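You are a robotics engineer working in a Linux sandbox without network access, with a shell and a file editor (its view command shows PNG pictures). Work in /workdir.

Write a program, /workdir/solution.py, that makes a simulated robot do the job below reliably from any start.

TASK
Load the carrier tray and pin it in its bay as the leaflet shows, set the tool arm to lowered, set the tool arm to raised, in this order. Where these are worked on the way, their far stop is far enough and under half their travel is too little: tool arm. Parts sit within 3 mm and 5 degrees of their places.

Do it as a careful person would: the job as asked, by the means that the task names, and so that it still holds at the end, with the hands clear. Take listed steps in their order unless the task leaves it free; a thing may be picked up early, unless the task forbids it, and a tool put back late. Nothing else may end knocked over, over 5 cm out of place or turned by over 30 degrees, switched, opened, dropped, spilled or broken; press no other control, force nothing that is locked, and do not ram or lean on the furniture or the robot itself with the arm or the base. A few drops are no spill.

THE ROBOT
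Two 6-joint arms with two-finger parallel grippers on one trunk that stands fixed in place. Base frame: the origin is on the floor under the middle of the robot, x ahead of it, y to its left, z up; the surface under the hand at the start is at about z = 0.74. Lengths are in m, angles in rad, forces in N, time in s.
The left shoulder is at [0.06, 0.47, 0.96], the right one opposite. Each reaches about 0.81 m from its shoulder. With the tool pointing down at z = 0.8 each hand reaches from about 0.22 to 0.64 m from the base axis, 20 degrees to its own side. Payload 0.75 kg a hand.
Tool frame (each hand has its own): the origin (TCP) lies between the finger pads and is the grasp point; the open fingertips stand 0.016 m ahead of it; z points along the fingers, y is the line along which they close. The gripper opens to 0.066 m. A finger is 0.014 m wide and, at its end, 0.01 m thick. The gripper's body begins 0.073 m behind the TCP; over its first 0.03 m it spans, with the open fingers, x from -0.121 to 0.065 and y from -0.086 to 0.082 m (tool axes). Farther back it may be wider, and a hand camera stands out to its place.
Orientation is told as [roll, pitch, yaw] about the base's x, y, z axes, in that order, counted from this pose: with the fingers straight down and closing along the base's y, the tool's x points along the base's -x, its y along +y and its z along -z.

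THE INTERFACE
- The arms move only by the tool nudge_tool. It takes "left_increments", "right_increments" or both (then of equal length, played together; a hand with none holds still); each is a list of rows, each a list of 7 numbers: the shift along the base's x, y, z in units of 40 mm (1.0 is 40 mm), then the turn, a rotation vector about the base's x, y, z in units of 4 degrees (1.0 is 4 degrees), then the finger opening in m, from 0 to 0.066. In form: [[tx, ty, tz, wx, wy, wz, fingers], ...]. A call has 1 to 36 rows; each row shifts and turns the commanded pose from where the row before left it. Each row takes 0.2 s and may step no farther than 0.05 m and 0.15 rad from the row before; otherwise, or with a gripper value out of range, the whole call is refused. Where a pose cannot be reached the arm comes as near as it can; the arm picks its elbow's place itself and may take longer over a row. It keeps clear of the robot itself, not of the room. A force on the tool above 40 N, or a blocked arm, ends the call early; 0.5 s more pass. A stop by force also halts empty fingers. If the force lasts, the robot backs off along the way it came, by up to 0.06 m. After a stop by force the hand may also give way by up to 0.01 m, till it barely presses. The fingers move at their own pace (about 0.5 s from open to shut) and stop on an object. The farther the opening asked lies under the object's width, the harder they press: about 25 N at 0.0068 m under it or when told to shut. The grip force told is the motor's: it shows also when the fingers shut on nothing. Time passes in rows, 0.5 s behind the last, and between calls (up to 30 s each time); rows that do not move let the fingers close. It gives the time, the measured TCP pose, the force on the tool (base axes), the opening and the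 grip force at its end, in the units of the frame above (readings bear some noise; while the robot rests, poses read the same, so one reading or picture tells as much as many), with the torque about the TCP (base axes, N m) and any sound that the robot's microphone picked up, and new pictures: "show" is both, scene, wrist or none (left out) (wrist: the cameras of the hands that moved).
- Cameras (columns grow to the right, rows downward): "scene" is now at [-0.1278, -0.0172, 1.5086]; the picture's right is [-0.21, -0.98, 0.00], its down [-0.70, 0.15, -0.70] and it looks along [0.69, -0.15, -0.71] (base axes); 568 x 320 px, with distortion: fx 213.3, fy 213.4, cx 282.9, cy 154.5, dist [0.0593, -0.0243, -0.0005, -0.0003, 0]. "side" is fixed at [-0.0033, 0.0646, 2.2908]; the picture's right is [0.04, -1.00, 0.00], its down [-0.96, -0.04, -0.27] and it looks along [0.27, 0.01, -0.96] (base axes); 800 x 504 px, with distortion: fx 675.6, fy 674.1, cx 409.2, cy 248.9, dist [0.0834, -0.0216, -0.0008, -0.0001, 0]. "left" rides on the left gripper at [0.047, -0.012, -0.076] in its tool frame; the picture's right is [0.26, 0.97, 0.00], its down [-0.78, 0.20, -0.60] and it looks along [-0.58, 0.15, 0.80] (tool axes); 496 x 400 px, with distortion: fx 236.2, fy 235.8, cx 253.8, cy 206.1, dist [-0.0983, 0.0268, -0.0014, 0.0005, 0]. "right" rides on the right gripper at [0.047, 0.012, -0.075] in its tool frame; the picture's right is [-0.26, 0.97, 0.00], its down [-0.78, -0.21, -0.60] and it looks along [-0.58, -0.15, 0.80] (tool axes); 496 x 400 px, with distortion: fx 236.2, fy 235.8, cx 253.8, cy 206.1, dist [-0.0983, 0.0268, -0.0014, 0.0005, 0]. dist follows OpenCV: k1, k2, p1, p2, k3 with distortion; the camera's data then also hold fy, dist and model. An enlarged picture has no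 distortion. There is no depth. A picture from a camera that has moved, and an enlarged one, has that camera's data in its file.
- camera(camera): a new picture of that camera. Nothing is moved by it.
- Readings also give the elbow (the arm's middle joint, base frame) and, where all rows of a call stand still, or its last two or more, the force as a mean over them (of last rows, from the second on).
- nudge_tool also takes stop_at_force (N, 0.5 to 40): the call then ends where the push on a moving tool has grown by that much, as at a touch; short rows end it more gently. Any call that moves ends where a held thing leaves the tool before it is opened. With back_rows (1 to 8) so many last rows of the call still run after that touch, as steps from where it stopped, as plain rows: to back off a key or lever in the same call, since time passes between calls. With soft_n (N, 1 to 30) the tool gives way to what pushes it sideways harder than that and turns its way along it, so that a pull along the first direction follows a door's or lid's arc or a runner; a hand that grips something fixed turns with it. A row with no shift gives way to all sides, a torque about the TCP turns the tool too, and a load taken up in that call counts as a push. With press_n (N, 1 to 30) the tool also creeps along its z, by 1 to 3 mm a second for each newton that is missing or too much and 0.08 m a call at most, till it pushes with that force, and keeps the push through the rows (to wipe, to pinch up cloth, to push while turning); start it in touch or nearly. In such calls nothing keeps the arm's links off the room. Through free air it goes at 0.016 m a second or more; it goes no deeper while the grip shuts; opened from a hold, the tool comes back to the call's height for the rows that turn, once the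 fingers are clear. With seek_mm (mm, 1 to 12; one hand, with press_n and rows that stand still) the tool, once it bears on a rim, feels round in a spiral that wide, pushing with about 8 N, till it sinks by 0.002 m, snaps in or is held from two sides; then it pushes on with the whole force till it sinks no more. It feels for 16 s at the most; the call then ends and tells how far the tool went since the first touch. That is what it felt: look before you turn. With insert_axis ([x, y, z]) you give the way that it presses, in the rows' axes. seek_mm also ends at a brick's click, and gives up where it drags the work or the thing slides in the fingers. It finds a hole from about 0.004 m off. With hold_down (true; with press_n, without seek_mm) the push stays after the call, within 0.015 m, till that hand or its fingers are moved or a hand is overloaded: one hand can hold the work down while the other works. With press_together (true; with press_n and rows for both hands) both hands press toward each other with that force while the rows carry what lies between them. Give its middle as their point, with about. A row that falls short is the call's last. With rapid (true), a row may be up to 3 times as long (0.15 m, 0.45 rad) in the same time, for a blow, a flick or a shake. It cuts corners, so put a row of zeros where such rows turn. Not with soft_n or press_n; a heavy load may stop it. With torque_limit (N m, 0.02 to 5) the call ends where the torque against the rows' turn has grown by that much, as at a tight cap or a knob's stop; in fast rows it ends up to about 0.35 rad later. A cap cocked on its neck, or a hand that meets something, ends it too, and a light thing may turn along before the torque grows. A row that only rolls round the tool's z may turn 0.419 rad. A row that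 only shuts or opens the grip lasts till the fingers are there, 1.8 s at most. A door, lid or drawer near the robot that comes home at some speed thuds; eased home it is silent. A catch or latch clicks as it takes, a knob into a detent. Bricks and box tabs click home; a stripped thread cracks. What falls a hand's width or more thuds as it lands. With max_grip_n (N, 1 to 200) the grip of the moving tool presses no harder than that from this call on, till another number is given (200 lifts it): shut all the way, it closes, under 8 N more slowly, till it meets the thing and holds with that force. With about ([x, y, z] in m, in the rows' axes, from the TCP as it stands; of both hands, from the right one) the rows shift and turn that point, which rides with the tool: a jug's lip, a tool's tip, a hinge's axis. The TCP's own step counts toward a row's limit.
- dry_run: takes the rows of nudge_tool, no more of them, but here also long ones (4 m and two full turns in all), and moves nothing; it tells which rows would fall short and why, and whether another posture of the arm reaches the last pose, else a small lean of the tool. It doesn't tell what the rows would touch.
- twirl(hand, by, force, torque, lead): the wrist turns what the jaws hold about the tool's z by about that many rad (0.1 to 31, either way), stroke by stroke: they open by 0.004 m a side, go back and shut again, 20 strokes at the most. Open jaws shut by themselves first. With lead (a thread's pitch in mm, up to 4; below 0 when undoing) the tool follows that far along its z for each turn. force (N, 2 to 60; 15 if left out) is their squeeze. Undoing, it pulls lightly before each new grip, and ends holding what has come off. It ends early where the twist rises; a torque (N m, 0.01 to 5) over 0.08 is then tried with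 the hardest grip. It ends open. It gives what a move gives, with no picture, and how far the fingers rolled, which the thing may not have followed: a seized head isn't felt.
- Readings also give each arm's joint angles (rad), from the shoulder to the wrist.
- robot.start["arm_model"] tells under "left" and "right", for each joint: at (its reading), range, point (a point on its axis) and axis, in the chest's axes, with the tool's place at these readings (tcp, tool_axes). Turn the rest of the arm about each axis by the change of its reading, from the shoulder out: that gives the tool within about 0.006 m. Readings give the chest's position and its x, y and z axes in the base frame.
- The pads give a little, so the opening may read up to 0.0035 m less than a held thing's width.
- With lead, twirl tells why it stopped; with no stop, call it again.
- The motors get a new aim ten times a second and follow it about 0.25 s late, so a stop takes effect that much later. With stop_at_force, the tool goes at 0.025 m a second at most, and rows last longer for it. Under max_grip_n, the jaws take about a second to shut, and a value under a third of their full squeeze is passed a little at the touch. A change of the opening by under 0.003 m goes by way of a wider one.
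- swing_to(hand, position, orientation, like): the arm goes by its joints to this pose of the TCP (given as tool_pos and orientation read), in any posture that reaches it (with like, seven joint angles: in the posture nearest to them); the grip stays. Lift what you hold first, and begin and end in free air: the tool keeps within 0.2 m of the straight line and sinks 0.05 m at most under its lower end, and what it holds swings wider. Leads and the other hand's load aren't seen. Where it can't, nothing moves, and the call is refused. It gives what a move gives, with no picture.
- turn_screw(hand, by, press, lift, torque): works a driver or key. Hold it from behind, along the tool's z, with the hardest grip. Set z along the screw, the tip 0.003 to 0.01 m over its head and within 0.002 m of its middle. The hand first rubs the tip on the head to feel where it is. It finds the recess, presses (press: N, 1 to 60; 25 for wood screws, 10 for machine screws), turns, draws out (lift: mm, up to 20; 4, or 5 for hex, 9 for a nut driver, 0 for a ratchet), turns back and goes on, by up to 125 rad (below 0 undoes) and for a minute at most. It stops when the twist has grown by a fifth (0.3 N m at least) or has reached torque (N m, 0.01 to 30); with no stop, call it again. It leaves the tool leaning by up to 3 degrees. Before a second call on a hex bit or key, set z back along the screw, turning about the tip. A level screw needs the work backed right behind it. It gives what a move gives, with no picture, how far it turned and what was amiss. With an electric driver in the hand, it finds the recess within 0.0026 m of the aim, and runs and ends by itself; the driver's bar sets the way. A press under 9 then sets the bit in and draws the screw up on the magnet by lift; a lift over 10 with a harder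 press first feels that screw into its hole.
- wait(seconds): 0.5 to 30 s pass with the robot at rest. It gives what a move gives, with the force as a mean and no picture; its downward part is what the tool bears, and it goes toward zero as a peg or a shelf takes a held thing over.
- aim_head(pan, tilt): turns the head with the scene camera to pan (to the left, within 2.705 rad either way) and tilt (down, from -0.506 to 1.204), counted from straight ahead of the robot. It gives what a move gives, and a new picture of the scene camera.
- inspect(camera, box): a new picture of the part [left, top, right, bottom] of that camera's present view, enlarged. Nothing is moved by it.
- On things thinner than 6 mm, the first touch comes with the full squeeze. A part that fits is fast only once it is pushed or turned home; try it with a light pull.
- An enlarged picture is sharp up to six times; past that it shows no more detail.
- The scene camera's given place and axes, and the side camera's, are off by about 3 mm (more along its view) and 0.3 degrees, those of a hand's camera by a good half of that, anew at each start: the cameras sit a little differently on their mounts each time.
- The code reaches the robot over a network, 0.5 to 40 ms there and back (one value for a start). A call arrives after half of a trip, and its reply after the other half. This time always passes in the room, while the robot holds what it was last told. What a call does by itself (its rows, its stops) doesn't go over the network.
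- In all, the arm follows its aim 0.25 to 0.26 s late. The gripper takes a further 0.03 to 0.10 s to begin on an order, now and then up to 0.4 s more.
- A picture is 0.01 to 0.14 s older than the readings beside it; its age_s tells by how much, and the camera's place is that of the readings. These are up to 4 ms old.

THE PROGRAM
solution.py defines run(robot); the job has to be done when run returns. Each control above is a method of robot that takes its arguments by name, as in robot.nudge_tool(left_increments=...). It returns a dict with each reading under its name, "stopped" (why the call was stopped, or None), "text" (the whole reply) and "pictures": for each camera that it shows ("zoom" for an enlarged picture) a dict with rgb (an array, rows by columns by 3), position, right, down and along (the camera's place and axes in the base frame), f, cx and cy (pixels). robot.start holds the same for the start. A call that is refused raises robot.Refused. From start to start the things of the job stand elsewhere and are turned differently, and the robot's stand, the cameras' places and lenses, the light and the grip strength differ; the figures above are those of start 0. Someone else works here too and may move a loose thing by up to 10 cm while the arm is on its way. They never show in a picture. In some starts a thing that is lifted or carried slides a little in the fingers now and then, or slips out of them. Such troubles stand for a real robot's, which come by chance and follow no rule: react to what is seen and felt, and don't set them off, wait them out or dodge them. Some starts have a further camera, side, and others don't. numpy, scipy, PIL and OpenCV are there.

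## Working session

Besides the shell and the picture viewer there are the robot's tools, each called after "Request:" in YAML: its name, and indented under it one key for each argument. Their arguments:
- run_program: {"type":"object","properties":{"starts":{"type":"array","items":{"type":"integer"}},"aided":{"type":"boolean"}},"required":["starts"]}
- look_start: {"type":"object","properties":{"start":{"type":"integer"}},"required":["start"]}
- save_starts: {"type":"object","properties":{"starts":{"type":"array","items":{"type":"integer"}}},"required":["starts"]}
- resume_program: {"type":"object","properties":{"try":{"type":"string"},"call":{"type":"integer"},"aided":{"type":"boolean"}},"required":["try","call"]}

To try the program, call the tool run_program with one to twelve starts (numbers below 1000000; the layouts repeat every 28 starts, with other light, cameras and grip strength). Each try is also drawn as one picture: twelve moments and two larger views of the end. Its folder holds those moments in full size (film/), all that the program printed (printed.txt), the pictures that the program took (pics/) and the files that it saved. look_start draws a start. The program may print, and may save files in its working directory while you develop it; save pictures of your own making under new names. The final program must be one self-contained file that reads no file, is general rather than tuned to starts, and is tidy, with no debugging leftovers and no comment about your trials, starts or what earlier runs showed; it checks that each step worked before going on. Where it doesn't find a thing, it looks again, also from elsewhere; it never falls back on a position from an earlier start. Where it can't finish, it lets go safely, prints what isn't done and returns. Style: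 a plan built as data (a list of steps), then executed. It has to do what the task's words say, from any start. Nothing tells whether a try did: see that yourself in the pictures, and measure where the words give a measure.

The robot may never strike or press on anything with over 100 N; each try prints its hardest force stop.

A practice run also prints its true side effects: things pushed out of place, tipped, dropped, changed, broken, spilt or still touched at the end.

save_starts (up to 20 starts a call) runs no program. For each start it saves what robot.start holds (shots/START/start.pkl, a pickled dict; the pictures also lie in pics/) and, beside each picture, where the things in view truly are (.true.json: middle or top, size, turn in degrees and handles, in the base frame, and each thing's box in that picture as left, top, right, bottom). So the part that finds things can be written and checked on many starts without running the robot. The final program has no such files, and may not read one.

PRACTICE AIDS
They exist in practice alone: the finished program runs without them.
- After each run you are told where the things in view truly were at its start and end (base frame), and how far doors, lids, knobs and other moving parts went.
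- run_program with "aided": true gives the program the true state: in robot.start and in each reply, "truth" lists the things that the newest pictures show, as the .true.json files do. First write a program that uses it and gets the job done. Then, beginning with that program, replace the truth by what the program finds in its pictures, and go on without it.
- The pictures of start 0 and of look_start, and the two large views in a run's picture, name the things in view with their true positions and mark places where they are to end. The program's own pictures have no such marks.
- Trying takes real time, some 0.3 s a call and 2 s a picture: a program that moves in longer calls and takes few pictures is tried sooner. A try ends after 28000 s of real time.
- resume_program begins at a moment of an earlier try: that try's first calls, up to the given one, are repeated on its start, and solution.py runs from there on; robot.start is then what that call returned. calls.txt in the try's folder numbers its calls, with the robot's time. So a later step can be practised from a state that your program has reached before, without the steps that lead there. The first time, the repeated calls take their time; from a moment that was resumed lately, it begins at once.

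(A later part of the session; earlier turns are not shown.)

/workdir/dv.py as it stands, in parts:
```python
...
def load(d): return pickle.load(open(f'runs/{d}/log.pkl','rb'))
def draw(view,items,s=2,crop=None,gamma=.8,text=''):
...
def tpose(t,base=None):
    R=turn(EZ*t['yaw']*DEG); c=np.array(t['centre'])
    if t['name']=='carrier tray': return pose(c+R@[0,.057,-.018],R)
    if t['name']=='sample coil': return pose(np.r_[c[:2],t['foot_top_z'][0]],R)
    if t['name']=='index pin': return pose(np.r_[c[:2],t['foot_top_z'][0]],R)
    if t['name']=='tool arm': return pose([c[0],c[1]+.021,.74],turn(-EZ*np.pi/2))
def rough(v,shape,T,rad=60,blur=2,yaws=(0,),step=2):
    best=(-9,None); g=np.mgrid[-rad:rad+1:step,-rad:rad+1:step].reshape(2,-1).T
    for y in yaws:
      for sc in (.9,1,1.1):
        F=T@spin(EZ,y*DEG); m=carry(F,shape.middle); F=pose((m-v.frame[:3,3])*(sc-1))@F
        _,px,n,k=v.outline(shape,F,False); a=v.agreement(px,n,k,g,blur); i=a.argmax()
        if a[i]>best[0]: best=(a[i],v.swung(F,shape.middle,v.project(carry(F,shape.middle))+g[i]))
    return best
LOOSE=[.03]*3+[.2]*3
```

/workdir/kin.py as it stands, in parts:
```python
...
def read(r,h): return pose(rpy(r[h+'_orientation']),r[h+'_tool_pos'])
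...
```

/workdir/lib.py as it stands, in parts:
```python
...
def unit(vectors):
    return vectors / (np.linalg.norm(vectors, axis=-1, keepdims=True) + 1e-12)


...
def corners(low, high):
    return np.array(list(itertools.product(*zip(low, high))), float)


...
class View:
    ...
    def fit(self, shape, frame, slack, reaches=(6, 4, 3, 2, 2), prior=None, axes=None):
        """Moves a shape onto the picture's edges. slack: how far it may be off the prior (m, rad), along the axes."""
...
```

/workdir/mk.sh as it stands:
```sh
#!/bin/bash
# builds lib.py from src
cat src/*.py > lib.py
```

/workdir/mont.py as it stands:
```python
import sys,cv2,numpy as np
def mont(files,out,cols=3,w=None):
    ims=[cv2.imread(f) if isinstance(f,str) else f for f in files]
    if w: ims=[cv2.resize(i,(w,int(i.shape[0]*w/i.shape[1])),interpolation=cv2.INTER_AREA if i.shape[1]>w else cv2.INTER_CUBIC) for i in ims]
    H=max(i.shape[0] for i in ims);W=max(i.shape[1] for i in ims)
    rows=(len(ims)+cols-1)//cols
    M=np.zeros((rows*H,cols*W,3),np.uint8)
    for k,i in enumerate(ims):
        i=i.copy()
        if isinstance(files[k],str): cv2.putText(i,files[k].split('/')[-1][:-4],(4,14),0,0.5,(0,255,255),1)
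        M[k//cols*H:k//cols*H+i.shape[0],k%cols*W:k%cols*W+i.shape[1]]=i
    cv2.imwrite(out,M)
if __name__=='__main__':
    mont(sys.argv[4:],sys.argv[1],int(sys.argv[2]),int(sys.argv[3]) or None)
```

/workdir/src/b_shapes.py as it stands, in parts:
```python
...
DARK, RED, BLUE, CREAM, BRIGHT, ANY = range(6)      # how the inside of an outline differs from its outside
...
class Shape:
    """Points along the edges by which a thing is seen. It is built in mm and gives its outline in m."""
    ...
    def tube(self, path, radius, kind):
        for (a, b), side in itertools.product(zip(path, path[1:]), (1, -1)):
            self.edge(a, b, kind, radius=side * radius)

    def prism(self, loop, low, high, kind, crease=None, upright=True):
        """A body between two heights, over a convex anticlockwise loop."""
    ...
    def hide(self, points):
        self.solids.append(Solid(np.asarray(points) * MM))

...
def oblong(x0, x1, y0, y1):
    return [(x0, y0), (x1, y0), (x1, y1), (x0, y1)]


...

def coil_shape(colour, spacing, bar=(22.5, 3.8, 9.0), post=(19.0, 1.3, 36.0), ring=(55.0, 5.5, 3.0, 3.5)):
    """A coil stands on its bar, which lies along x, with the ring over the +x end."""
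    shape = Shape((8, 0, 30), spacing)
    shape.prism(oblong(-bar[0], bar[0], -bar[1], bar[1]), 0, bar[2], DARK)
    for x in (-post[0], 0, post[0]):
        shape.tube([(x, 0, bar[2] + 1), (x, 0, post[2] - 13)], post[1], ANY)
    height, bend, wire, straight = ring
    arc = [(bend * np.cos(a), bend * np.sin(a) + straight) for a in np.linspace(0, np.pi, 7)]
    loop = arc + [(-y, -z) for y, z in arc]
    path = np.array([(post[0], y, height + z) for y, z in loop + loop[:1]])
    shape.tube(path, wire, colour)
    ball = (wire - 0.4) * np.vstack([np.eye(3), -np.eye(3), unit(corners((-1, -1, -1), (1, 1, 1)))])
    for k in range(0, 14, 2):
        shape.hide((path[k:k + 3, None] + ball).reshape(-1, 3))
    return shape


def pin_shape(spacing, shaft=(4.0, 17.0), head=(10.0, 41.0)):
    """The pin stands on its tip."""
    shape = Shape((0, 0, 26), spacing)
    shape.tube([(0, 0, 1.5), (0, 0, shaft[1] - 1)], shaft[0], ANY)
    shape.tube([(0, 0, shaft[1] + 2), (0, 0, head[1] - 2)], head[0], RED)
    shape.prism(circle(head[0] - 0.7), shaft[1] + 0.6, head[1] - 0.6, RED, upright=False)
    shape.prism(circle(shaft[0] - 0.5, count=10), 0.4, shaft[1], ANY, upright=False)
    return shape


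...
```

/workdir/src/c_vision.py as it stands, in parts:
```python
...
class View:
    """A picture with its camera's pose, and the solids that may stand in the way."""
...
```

View /workdir/pics/m.png

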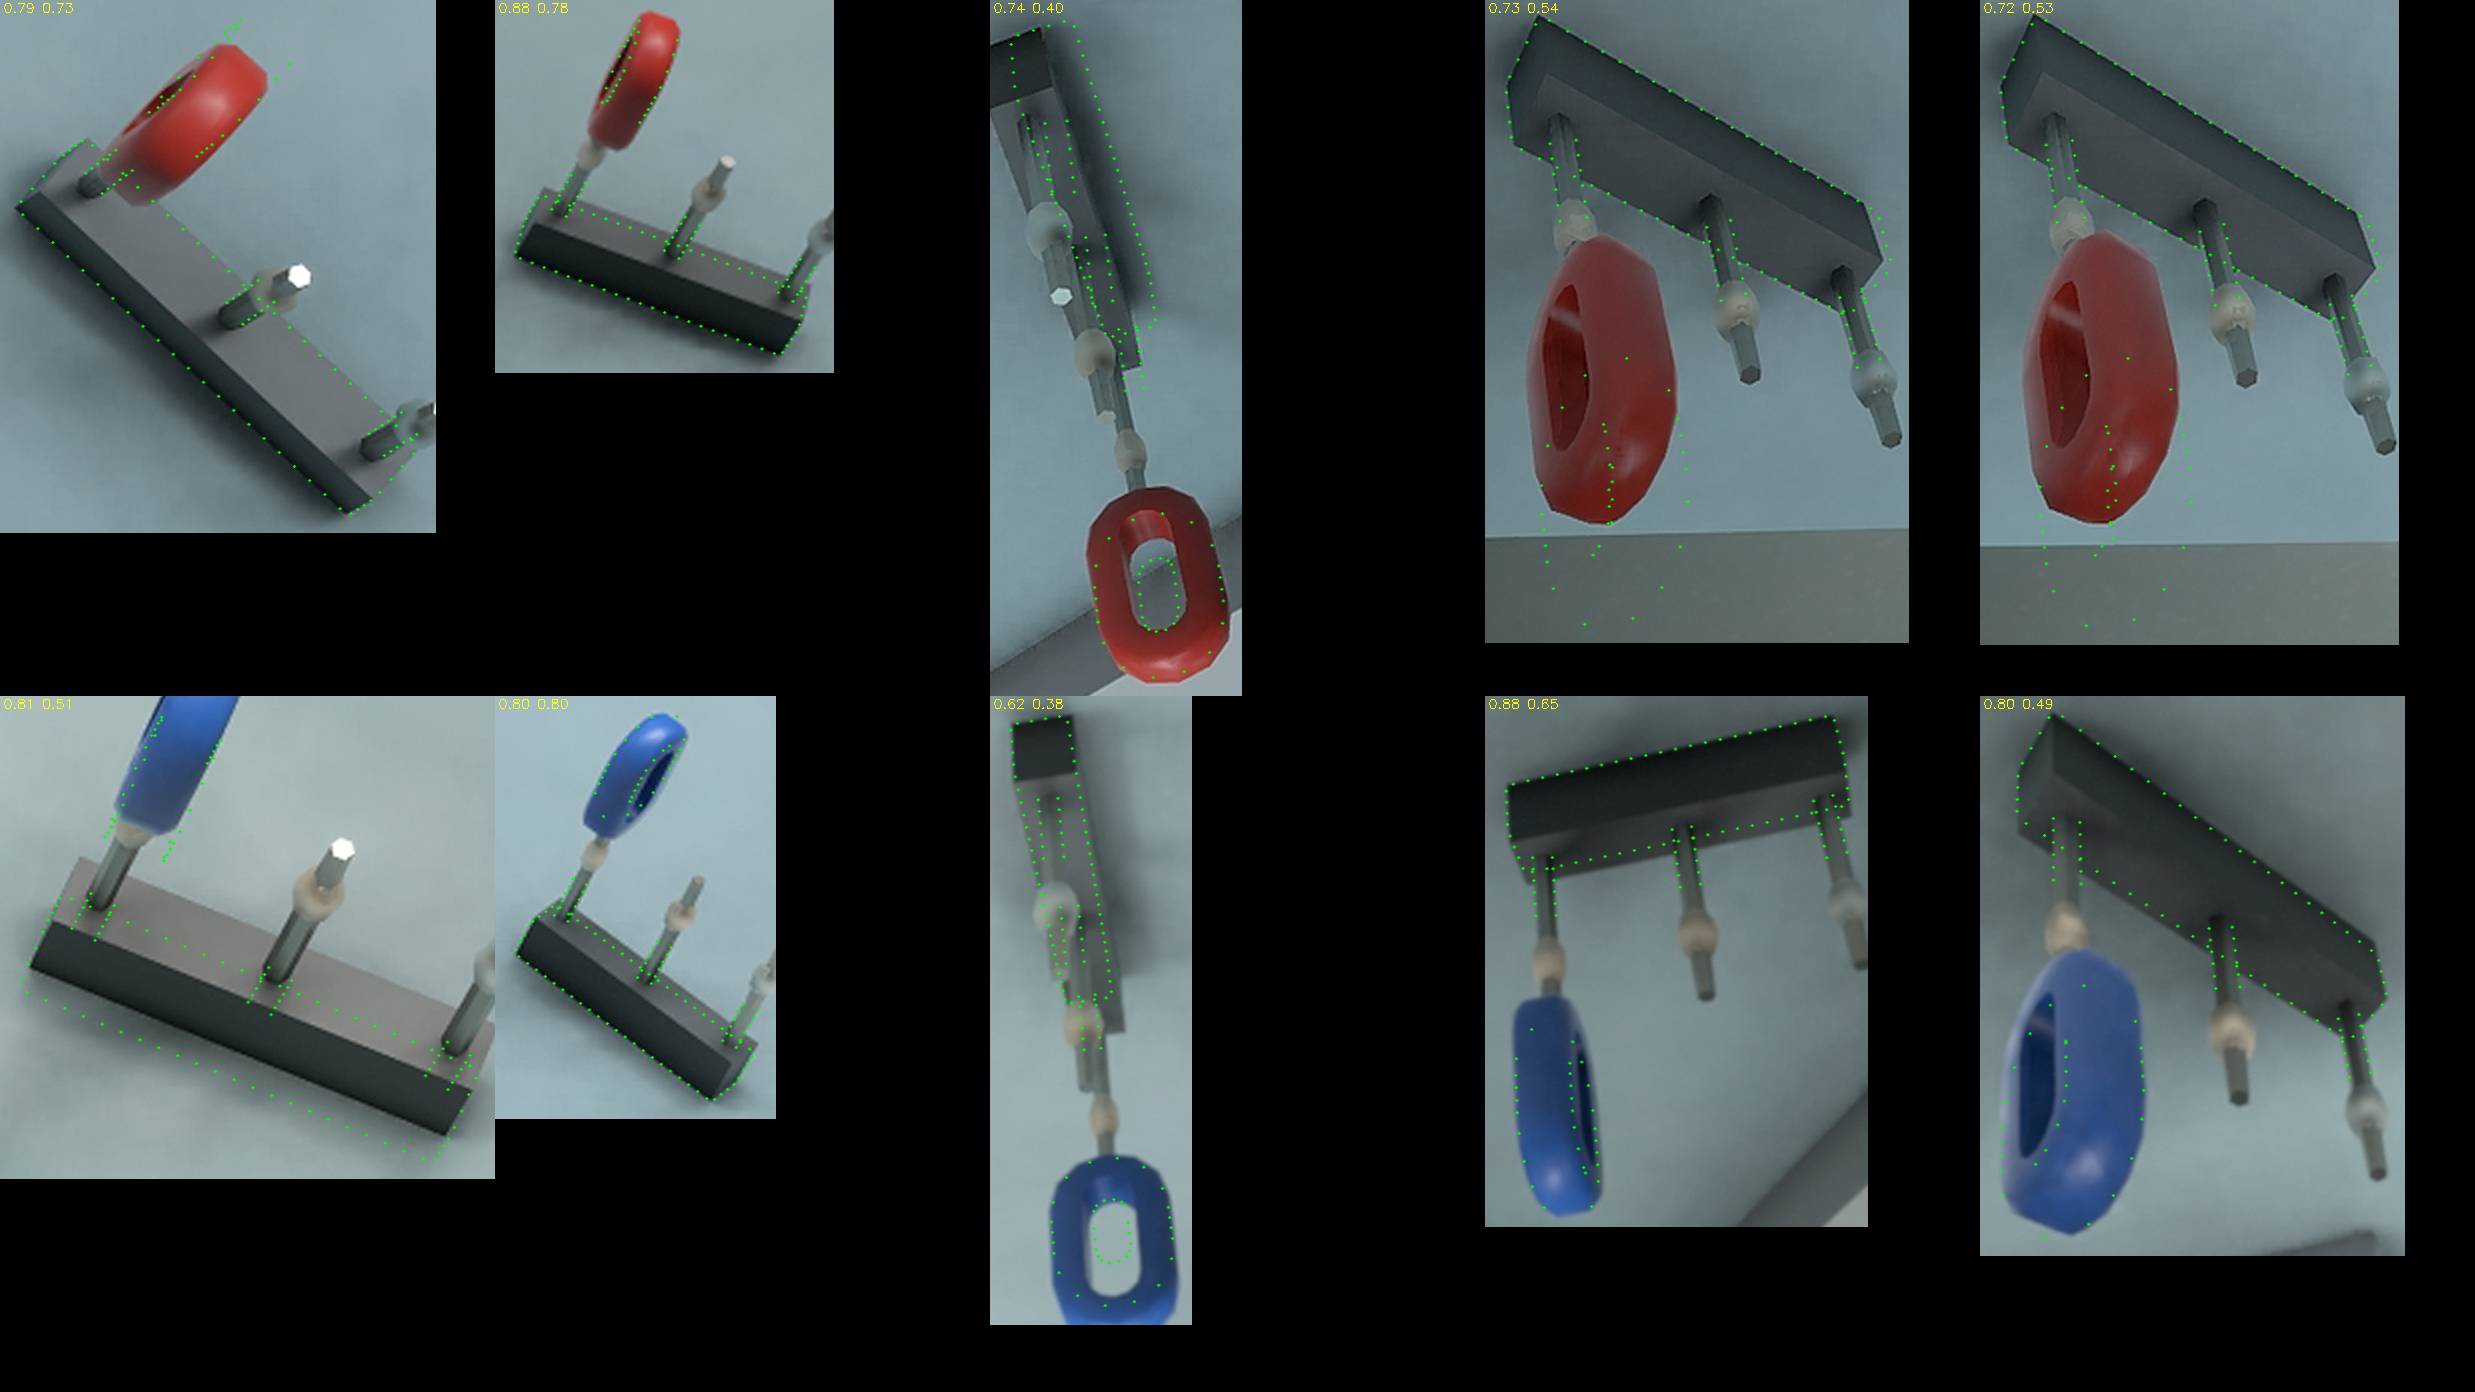

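```bash
cd /workdir; python3 - <<'E'
import re
s=open('src/b_shapes.py').read()
a=s.index('def coil_shape'); b=s.index('def pin_shape')
s=s[:a]+'''def coil_shape(colour, spacing, bar=(23, 3.8, 12.0), post=(19.0, 1.2, 24.0, 33.0, 39.0), ring=(52.5, 5.5, 3.1, 6.0)):
    """A coil stands on its bar, which lies along x, with the ring over the +x end."""
    shape = Shape((8, 0, 30), spacing)
    shape.prism(oblong(-bar[0], bar[0], -bar[1], bar[1]), 0, bar[2], DARK)
    for x in (-post[0], 0, post[0]):
        shape.tube([(x, 0, bar[2] + 4), (x, 0, post[2])], post[1], ANY)
    for x in (-post[0], 0):
        shape.tube([(x, 0, post[3]), (x, 0, post[4])], post[1], ANY)
    height, bend, wire, straight = ring
    arc = [(bend * np.cos(a), bend * np.sin(a) + straight) for a in np.linspace(0, np.pi, 9)]
    loop = arc + [(-y, -z) for y, z in arc]
    path = np.array([(post[0], y, height + z) for y, z in loop + loop[:1]])
    shape.tube(path, wire, colour)
    ball = (wire - 0.5) * np.vstack([np.eye(3), -np.eye(3), unit(corners((-1, -1, -1), (1, 1, 1)))])
    for a, b in ((0, 3), (3, 5), (5, 8), (8, 9), (9, 12), (12, 14), (14, 17), (17, 18)):
        shape.hide((path[[a, b], None] + ball).reshape(-1, 3))
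    return shape


'''+s[b:]
open('src/b_shapes.py','w').write(s)
E
./mk.sh; cat > shapefit.py <<'E'
from dv import *
def optimise(make,par,D,fixed=(),steps=(.8,.4,.2,.1),slack=lambda d:LOOSE,big=(10,6,4,3,2)):
    "D: list of [view,arg,frame,...]"
    def ev(par,reaches,keep=False):
        tot=0; cache={}
        for d in D:
            if d[1] not in cache: cache[d[1]]=make(d[1],par)
            m=d[0].fit(cache[d[1]],d[2],slack(d),reaches); tot+=m.score
            if keep: d[2]=m.frame; d[-1]=m.score
        return tot/len(D)
    for st in steps:
        ev(par,big,True); best=ev(par,(3,2),True); best=ev(par,(3,2))
        for k in par:
            for i in range(len(par[k])):
                if (k,i) in fixed: continue
                for sg in(1,-1):
                    ok=False
                    for _ in range(4):
                        p={a:list(b) for a,b in par.items()}; p[k][i]=round(p[k][i]+sg*st,2); s=ev(p,(3,2))
                        if s>best: best=s;par=p;ok=True
                        else: break
                    if ok: break
        print(st,round(best,3),par,flush=True)
    ev(par,big,True)
    return par
E
cat > t2.py <<'E'
from shapefit import *
D=[]
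for d in('007_start9','007_start1'):
    L=load(d); T=[l['truth'] for l in L if l.get('truth')][0]
    t=min([t for t in T if t['name']=='sample coil' and t['tilt']==0],key=lambda t:np.hypot(t['centre'][0]-0.38,t['centre'][1]+0.4))
    col=RED if d.endswith('9') else BLUE
    sh=coil_shape(col,2)
    for l in L:
        if l.get('tag')=='coil' and l['box'] is not None:
            pic=dict(l['pic'])
            if l['cam']=='right':
                pic['rgb']=cv2.resize(pic['rgb'],None,fx=.6,fy=.6,interpolation=cv2.INTER_AREA); pic['f']*=.6; pic['cx']=(pic['cx']+.5)*.6-.5;pic['cy']=(pic['cy']+.5)*.6-.5
            v=View(pic); s,F=rough(v,sh,tpose(t),100,3,(-5,0,5),3); D.append([v,col,F,l['cam'],0])
sl=lambda d:LOOSE if d[3]=='right' else [.005]*3+[.01]*3
par=optimise(lambda c,p:coil_shape(c,2,**p),dict(bar=[23,3.8,12],post=[19,1.2,24,33,39],ring=[52.5,5.5,3.1,6]),D,[('post',2),('post',3),('post',4),('bar',0)],slack=sl)
mont([draw(d[0],[(coil_shape(d[1],2,**par),d[2])],1.7 if d[3]=='right' else .9,20,text=f'{d[-1]:.2f}') for d in D],'pics/m.png',5)
E
rm -f pics/m.png; time timeout 500 python3 t2.py
```

```text
0.8 0.774 {'bar': [23, 3.8, 11.2], 'post': [19.8, 1.2, 24, 33, 39], 'ring': [50.9, 5.5, 3.1, 6]}
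0.4 0.74 {'bar': [23, 3.8, 11.2], 'post': [19.8, 1.2, 24, 33, 39], 'ring': [50.9, 5.5, 3.1, 6]}
0.2 0.766 {'bar': [23, 3.8, 11.4], 'post': [19.6, 1.2, 24, 33, 39], 'ring': [50.9, 5.5, 3.3, 5.8]}
0.1 0.767 {'bar': [23, 3.8, 11.5], 'post': [19.6, 1.2, 24, 33, 39], 'ring': [50.9, 5.5, 3.3, 5.8]}
real	0m20.982s
user	0m20.206s
sys	0m0.385s
```

View /workdir/pics/m.png

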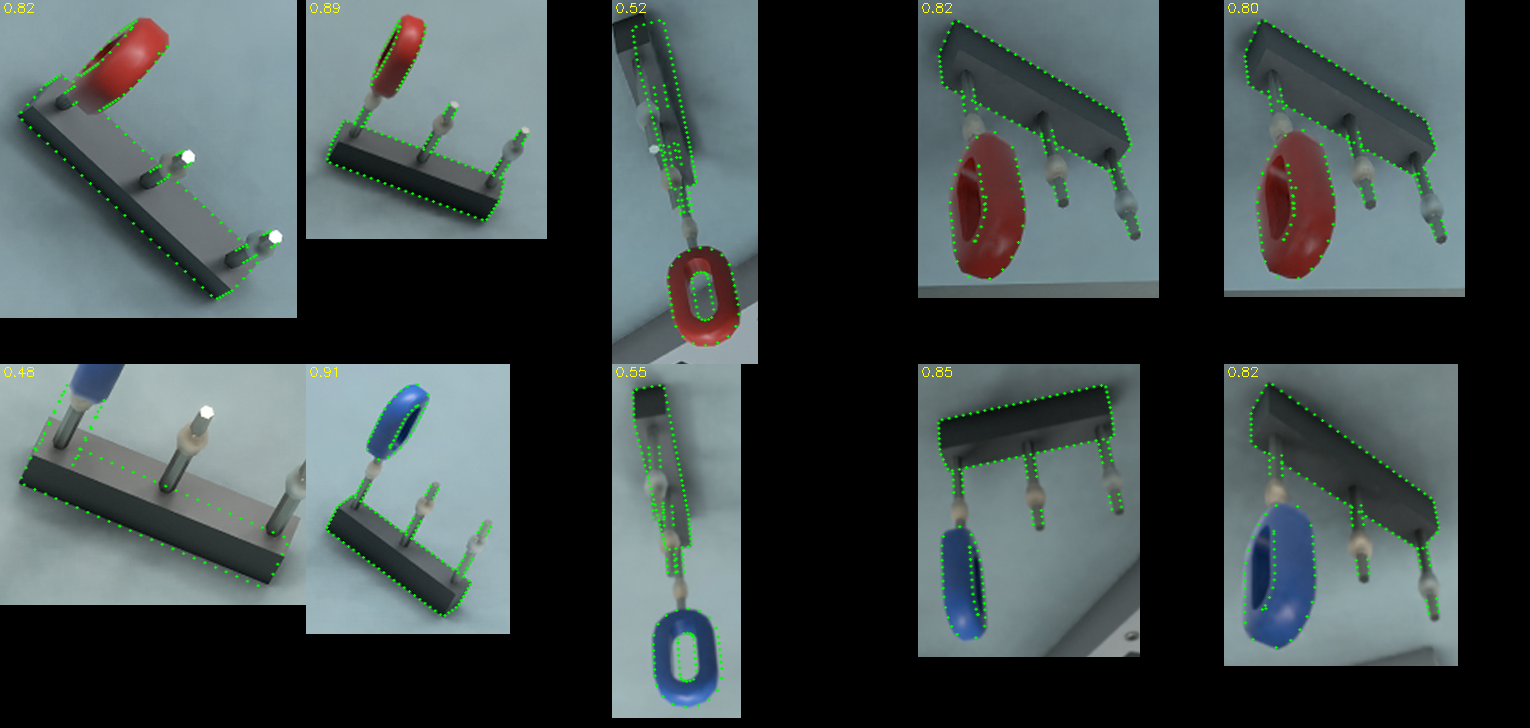

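```bash
cd /workdir; ls; cat watchdog.py; cat mk.sh; wc -l src/*.py
```

```text
coilviews.pkl
dv.py
e1.py
e2.py
e3.py
e4.py
exp_common.py
kin.py
ld.py
lib.py
mk.sh
mont.py
ov.py
pics
rect.py
runs
sh.py
shapefit.py
shots
solution.py
src
start0
t1.py
t2.py
watchdog.py
import threading as _th, os as _os, sys as _sys, faulthandler as _fh
def _bark():
    print('WATCHDOG'); _sys.stdout.flush()
    try: _fh.dump_traceback()
    except Exception: pass
    _os._exit(3)
_t=_th.Timer(WATCH,_bark); _t.daemon=True; _t.start()
#!/bin/bash
# builds lib.py from src
cat src/*.py > lib.py
   74 src/a_head.py
  155 src/b_shapes.py
  125 src/c_vision.py
  354 total
```

```bash
cd /workdir; cat src/a_head.py src/b_shapes.py
```

```text
"""Loads the carrier tray, pins it in its bay and works the tool arm down and up."""
import itertools
from dataclasses import dataclass, field

import cv2
import numpy as np
from scipy.optimize import least_squares
from scipy.spatial import ConvexHull
from scipy.spatial.transform import Rotation

MM = 0.001
DEG = np.pi / 180
EX, EY, EZ = np.eye(3)


class Trouble(Exception):
    """A step didn't work; the message says what was seen or felt."""


# ---------------------------------------------------------------- rigid motions

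def turn(vector):
    return cv2.Rodrigues(np.asarray(vector, float))[0]


def turn_of(matrix):
    return Rotation.from_matrix(matrix[:3, :3]).as_rotvec()


def pose(position=(0, 0, 0), rotation=np.eye(3)):
    out = np.eye(4)
    out[:3, :3], out[:3, 3] = rotation, position
    return out


def shift(x=0.0, y=0.0, z=0.0):
    return pose((x, y, z))


def spin(axis, angle):
    return pose(rotation=turn(axis * angle))


def inverse(frame):
    return pose(-frame[:3, :3].T @ frame[:3, 3], frame[:3, :3].T)


def carry(frame, points):
    return np.asarray(points) @ frame[:3, :3].T + frame[:3, 3]


def unit(vectors):
    return vectors / (np.linalg.norm(vectors, axis=-1, keepdims=True) + 1e-12)


def heading(frame):
    return np.arctan2(frame[1, 0], frame[0, 0])


def lean(frame):
    return np.arccos(np.clip(frame[2, 2], -1, 1))


def apart(a, b, point=(0, 0, 0)):
    """How far a point of a thing moves between two of its poses, and the angle between them."""
    return np.linalg.norm(carry(a, point) - carry(b, point)), np.linalg.norm(turn_of(inverse(a) @ b))


def between(a, b, share):
    return pose(a[:3, 3] + share * (b[:3, 3] - a[:3, 3]), turn(share * turn_of(b @ inverse(a))) @ a[:3, :3])


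def corners(low, high):
    return np.array(list(itertools.product(*zip(low, high))), float)


# ---------------------------------------------------------------- shapes of the things

DARK, RED, BLUE, CREAM, BRIGHT, ANY = range(6)      # how the inside of an outline differs from its outside
NONE = np.zeros(3)


class Solid:
    """A convex body that hides what lies behind it."""

    def __init__(self, points, planes=None):
        self.points = np.asarray(points, float)
        self.planes = np.unique(ConvexHull(self.points).equations.round(6), axis=0) if planes is None else planes

    def at(self, frame):
        normals = self.planes[:, :3] @ frame[:3, :3].T
        return Solid(carry(frame, self.points), np.c_[normals, self.planes[:, 3] - normals @ frame[:3, 3]])

    def hides(self, points, eye):
        start = points @ self.planes[:, :3].T + self.planes[:, 3]
        end = self.planes[:, :3] @ eye + self.planes[:, 3]
        share = start / np.where(start == end, 1e-12, start - end)
        enter = np.where(start > end, share, -np.inf).max(1)
        leave = np.where(start <= end, share, np.inf).min(1)
        return np.maximum(enter, 0) < np.minimum(leave, 1)


class Shape:
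    """Points along the edges by which a thing is seen. It is built in mm and gives its outline in m."""

    def __init__(self, middle, spacing):
        self.middle, self.spacing = np.array(middle) * MM, spacing
        self.table, self.solids = np.zeros((0, 18)), []

    def edge(self, a, b, kind, out=NONE, faces=(NONE, NONE), shown=0, radius=0.0):
        """An edge that is seen where just so many of its two faces are shown to the eye."""
        a, b = np.array(a, float), np.array(b, float)
        count = max(1, round(np.linalg.norm(b - a) / self.spacing))
        rows = [np.r_[(a + share * (b - a)) * MM, unit(b - a), out, faces[0], faces[1], shown, radius * MM, kind]
                for share in (np.arange(count) + 0.5) / count]
        self.table = np.vstack([self.table] + rows)

    def rim(self, path, kind, face=EZ):
        """A line on a face, with the inside on the left of the path."""
        for a, b in zip(np.array(path, float), np.array(path[1:], float)):
            self.edge(a, b, kind, unit(np.cross(b - a, face)), (face, NONE), 1)

    def tube(self, path, radius, kind):
        for (a, b), side in itertools.product(zip(path, path[1:]), (1, -1)):
            self.edge(a, b, kind, radius=side * radius)

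    def prism(self, loop, low, high, kind, crease=None, upright=True):
        """A body between two heights, over a convex anticlockwise loop."""
        loop = np.array(loop, float)
        ring = [np.c_[loop, np.full(len(loop), z)] for z in (low, high)]
        sides = unit(np.cross(np.roll(ring[0], -1, 0) - ring[0], EZ))
        for k, side in enumerate(sides):
            after = (k + 1) % len(loop)
            self.edge(ring[0][k], ring[0][after], kind, unit(side - EZ), (side, -EZ), 1)
            self.edge(ring[1][k], ring[1][after], kind, unit(side + EZ), (side, EZ), 1)
            if crease is not None:
                self.edge(ring[1][k], ring[1][after], crease, unit(side - EZ), (side, EZ), 2)
            if upright:
                self.edge(ring[0][k], ring[1][k], kind, unit(side + sides[k - 1]), (side, sides[k - 1]), 1)
        body = np.vstack(ring)
        self.hide(body - 0.3 * np.sign(body - body.mean(0)))

    def hide(self, points):
        self.solids.append(Solid(np.asarray(points) * MM))

    def outline(self, eye):
        """The edge points that an eye sees, with each one's direction, outward direction and kind."""
        points, along, out, first, second = self.table[:, :15].reshape(-1, 5, 3).transpose(1, 0, 2)
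        shown, radius, kind = self.table[:, 15:].T
        sight = unit(eye - points)
        across = np.cross(along, sight)
        keep = ((first * sight).sum(1) > 0).astype(int) + ((second * sight).sum(1) > 0) == shown
        keep &= np.linalg.norm(across, axis=1) > 0.2
        across = unit(across) * radius[:, None]
        points, out = points + across, out + unit(across)
        for solid in self.solids:
            keep[keep] = ~solid.hides(points[keep], eye)
        return points[keep], along[keep], out[keep], kind[keep].astype(int)


def oblong(x0, x1, y0, y1):
    return [(x0, y0), (x1, y0), (x1, y1), (x0, y1)]


def circle(radius, x=0.0, y=0.0, count=20):
    return [(x + radius * np.cos(a), y + radius * np.sin(a)) for a in np.arange(count) * 2 * np.pi / count]


def closed(loop, z):
    return [(x, y, z) for x, y in list(loop) + [loop[0]]]


def coil_shape(colour, spacing, bar=(23, 3.8, 12.0), post=(19.0, 1.2, 24.0, 33.0, 39.0), ring=(52.5, 5.5, 3.1, 6.0)):
    """A coil stands on its bar, which lies along x, with the ring over the +x end."""
    shape = Shape((8, 0, 30), spacing)
    shape.prism(oblong(-bar[0], bar[0], -bar[1], bar[1]), 0, bar[2], DARK)
    for x in (-post[0], 0, post[0]):
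        shape.tube([(x, 0, bar[2] + 4), (x, 0, post[2])], post[1], ANY)
    for x in (-post[0], 0):
        shape.tube([(x, 0, post[3]), (x, 0, post[4])], post[1], ANY)
    height, bend, wire, straight = ring
    arc = [(bend * np.cos(a), bend * np.sin(a) + straight) for a in np.linspace(0, np.pi, 9)]
    loop = arc + [(-y, -z) for y, z in arc]
    path = np.array([(post[0], y, height + z) for y, z in loop + loop[:1]])
    shape.tube(path, wire, colour)
    ball = (wire - 0.5) * np.vstack([np.eye(3), -np.eye(3), unit(corners((-1, -1, -1), (1, 1, 1)))])
    for a, b in ((0, 3), (3, 5), (5, 8), (8, 9), (9, 12), (12, 14), (14, 17), (17, 18)):
        shape.hide((path[[a, b], None] + ball).reshape(-1, 3))
    return shape


def pin_shape(spacing, shaft=(4.0, 17.0), head=(10.0, 41.0)):
    """The pin stands on its tip."""
    shape = Shape((0, 0, 26), spacing)
    shape.tube([(0, 0, 1.5), (0, 0, shaft[1] - 1)], shaft[0], ANY)
    shape.tube([(0, 0, shaft[1] + 2), (0, 0, head[1] - 2)], head[0], RED)
    shape.prism(circle(head[0] - 0.7), shaft[1] + 0.6, head[1] - 0.6, RED, upright=False)
    shape.prism(circle(shaft[0] - 0.5, count=10), 0.4, shaft[1], ANY, upright=False)
    return shape


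POCKETS = [(x, y) for y in (22, -22) for x in (-61, 0, 61)]     # far row first, from the left


def tray_shape(spacing, body=(98.0, 46.0, 18.0), pocket=(25.0, 5.4), tongue=(18.0, 160.0, 8.0), knob=(9.0, 98.0, 15.0, 36.0), hole=(142.0, 4.6)):
    """The tray's origin is under the middle of its body; the tongue points along -y."""
    shape = Shape((0, -20, 15), spacing)
    shape.prism(oblong(-body[0], body[0], -body[1], body[1]), 0, body[2], CREAM, BRIGHT)
    shape.prism(oblong(-tongue[0], tongue[0], -tongue[1], -body[1] + 2), 0, tongue[2], CREAM, BRIGHT, upright=False)
    shape.prism(oblong(-knob[0], knob[0], -knob[1] - knob[2], -knob[1] + knob[2]), tongue[2], knob[3], DARK)
    shape.rim(closed(circle(hole[1], 0, -hole[0], 10), tongue[2]), DARK)
    for x, y in POCKETS:
        shape.rim(closed(oblong(x - pocket[0], x + pocket[0], y - pocket[1], y + pocket[1]), body[2]), DARK)
    return shape


def bay_shape(spacing, plate=(118.0, -250.0, 60.0, 10.0), guide=(99.0, 113.0, 47.0, -53.0, -82.0, 106.0, 22.0), hole=(142.0, 4.6)):
    """The bay's origin is on the bench under the middle of the tray's body when home; its axes are the tray's."""
    shape = Shape((0, -90, 10), spacing)
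    shape.rim(closed(oblong(-plate[0], plate[0], plate[1], plate[2]), plate[3])[:2], ANY)
    shape.rim([(plate[0], plate[1], plate[3]), (plate[0], guide[4] - 5, plate[3])], ANY)
    shape.rim([(-plate[0], guide[4] - 5, plate[3]), (-plate[0], plate[1], plate[3])], ANY)
    shape.rim(closed(circle(hole[1], 0, -hole[0], 10), plate[3]), DARK)
    inner, outer, back, bend, front, flare, top = guide
    loop = [(flare, front), (outer, front), (outer, back + 10), (inner, back + 10), (inner, bend)]
    shape.prism(loop, plate[3], top, DARK)
    shape.prism([(-x, y) for x, y in loop[::-1]], plate[3], top, DARK)
    shape.prism(oblong(-inner - 2, inner + 2, back, back + 10), plate[3], top, DARK)
    return shape
```

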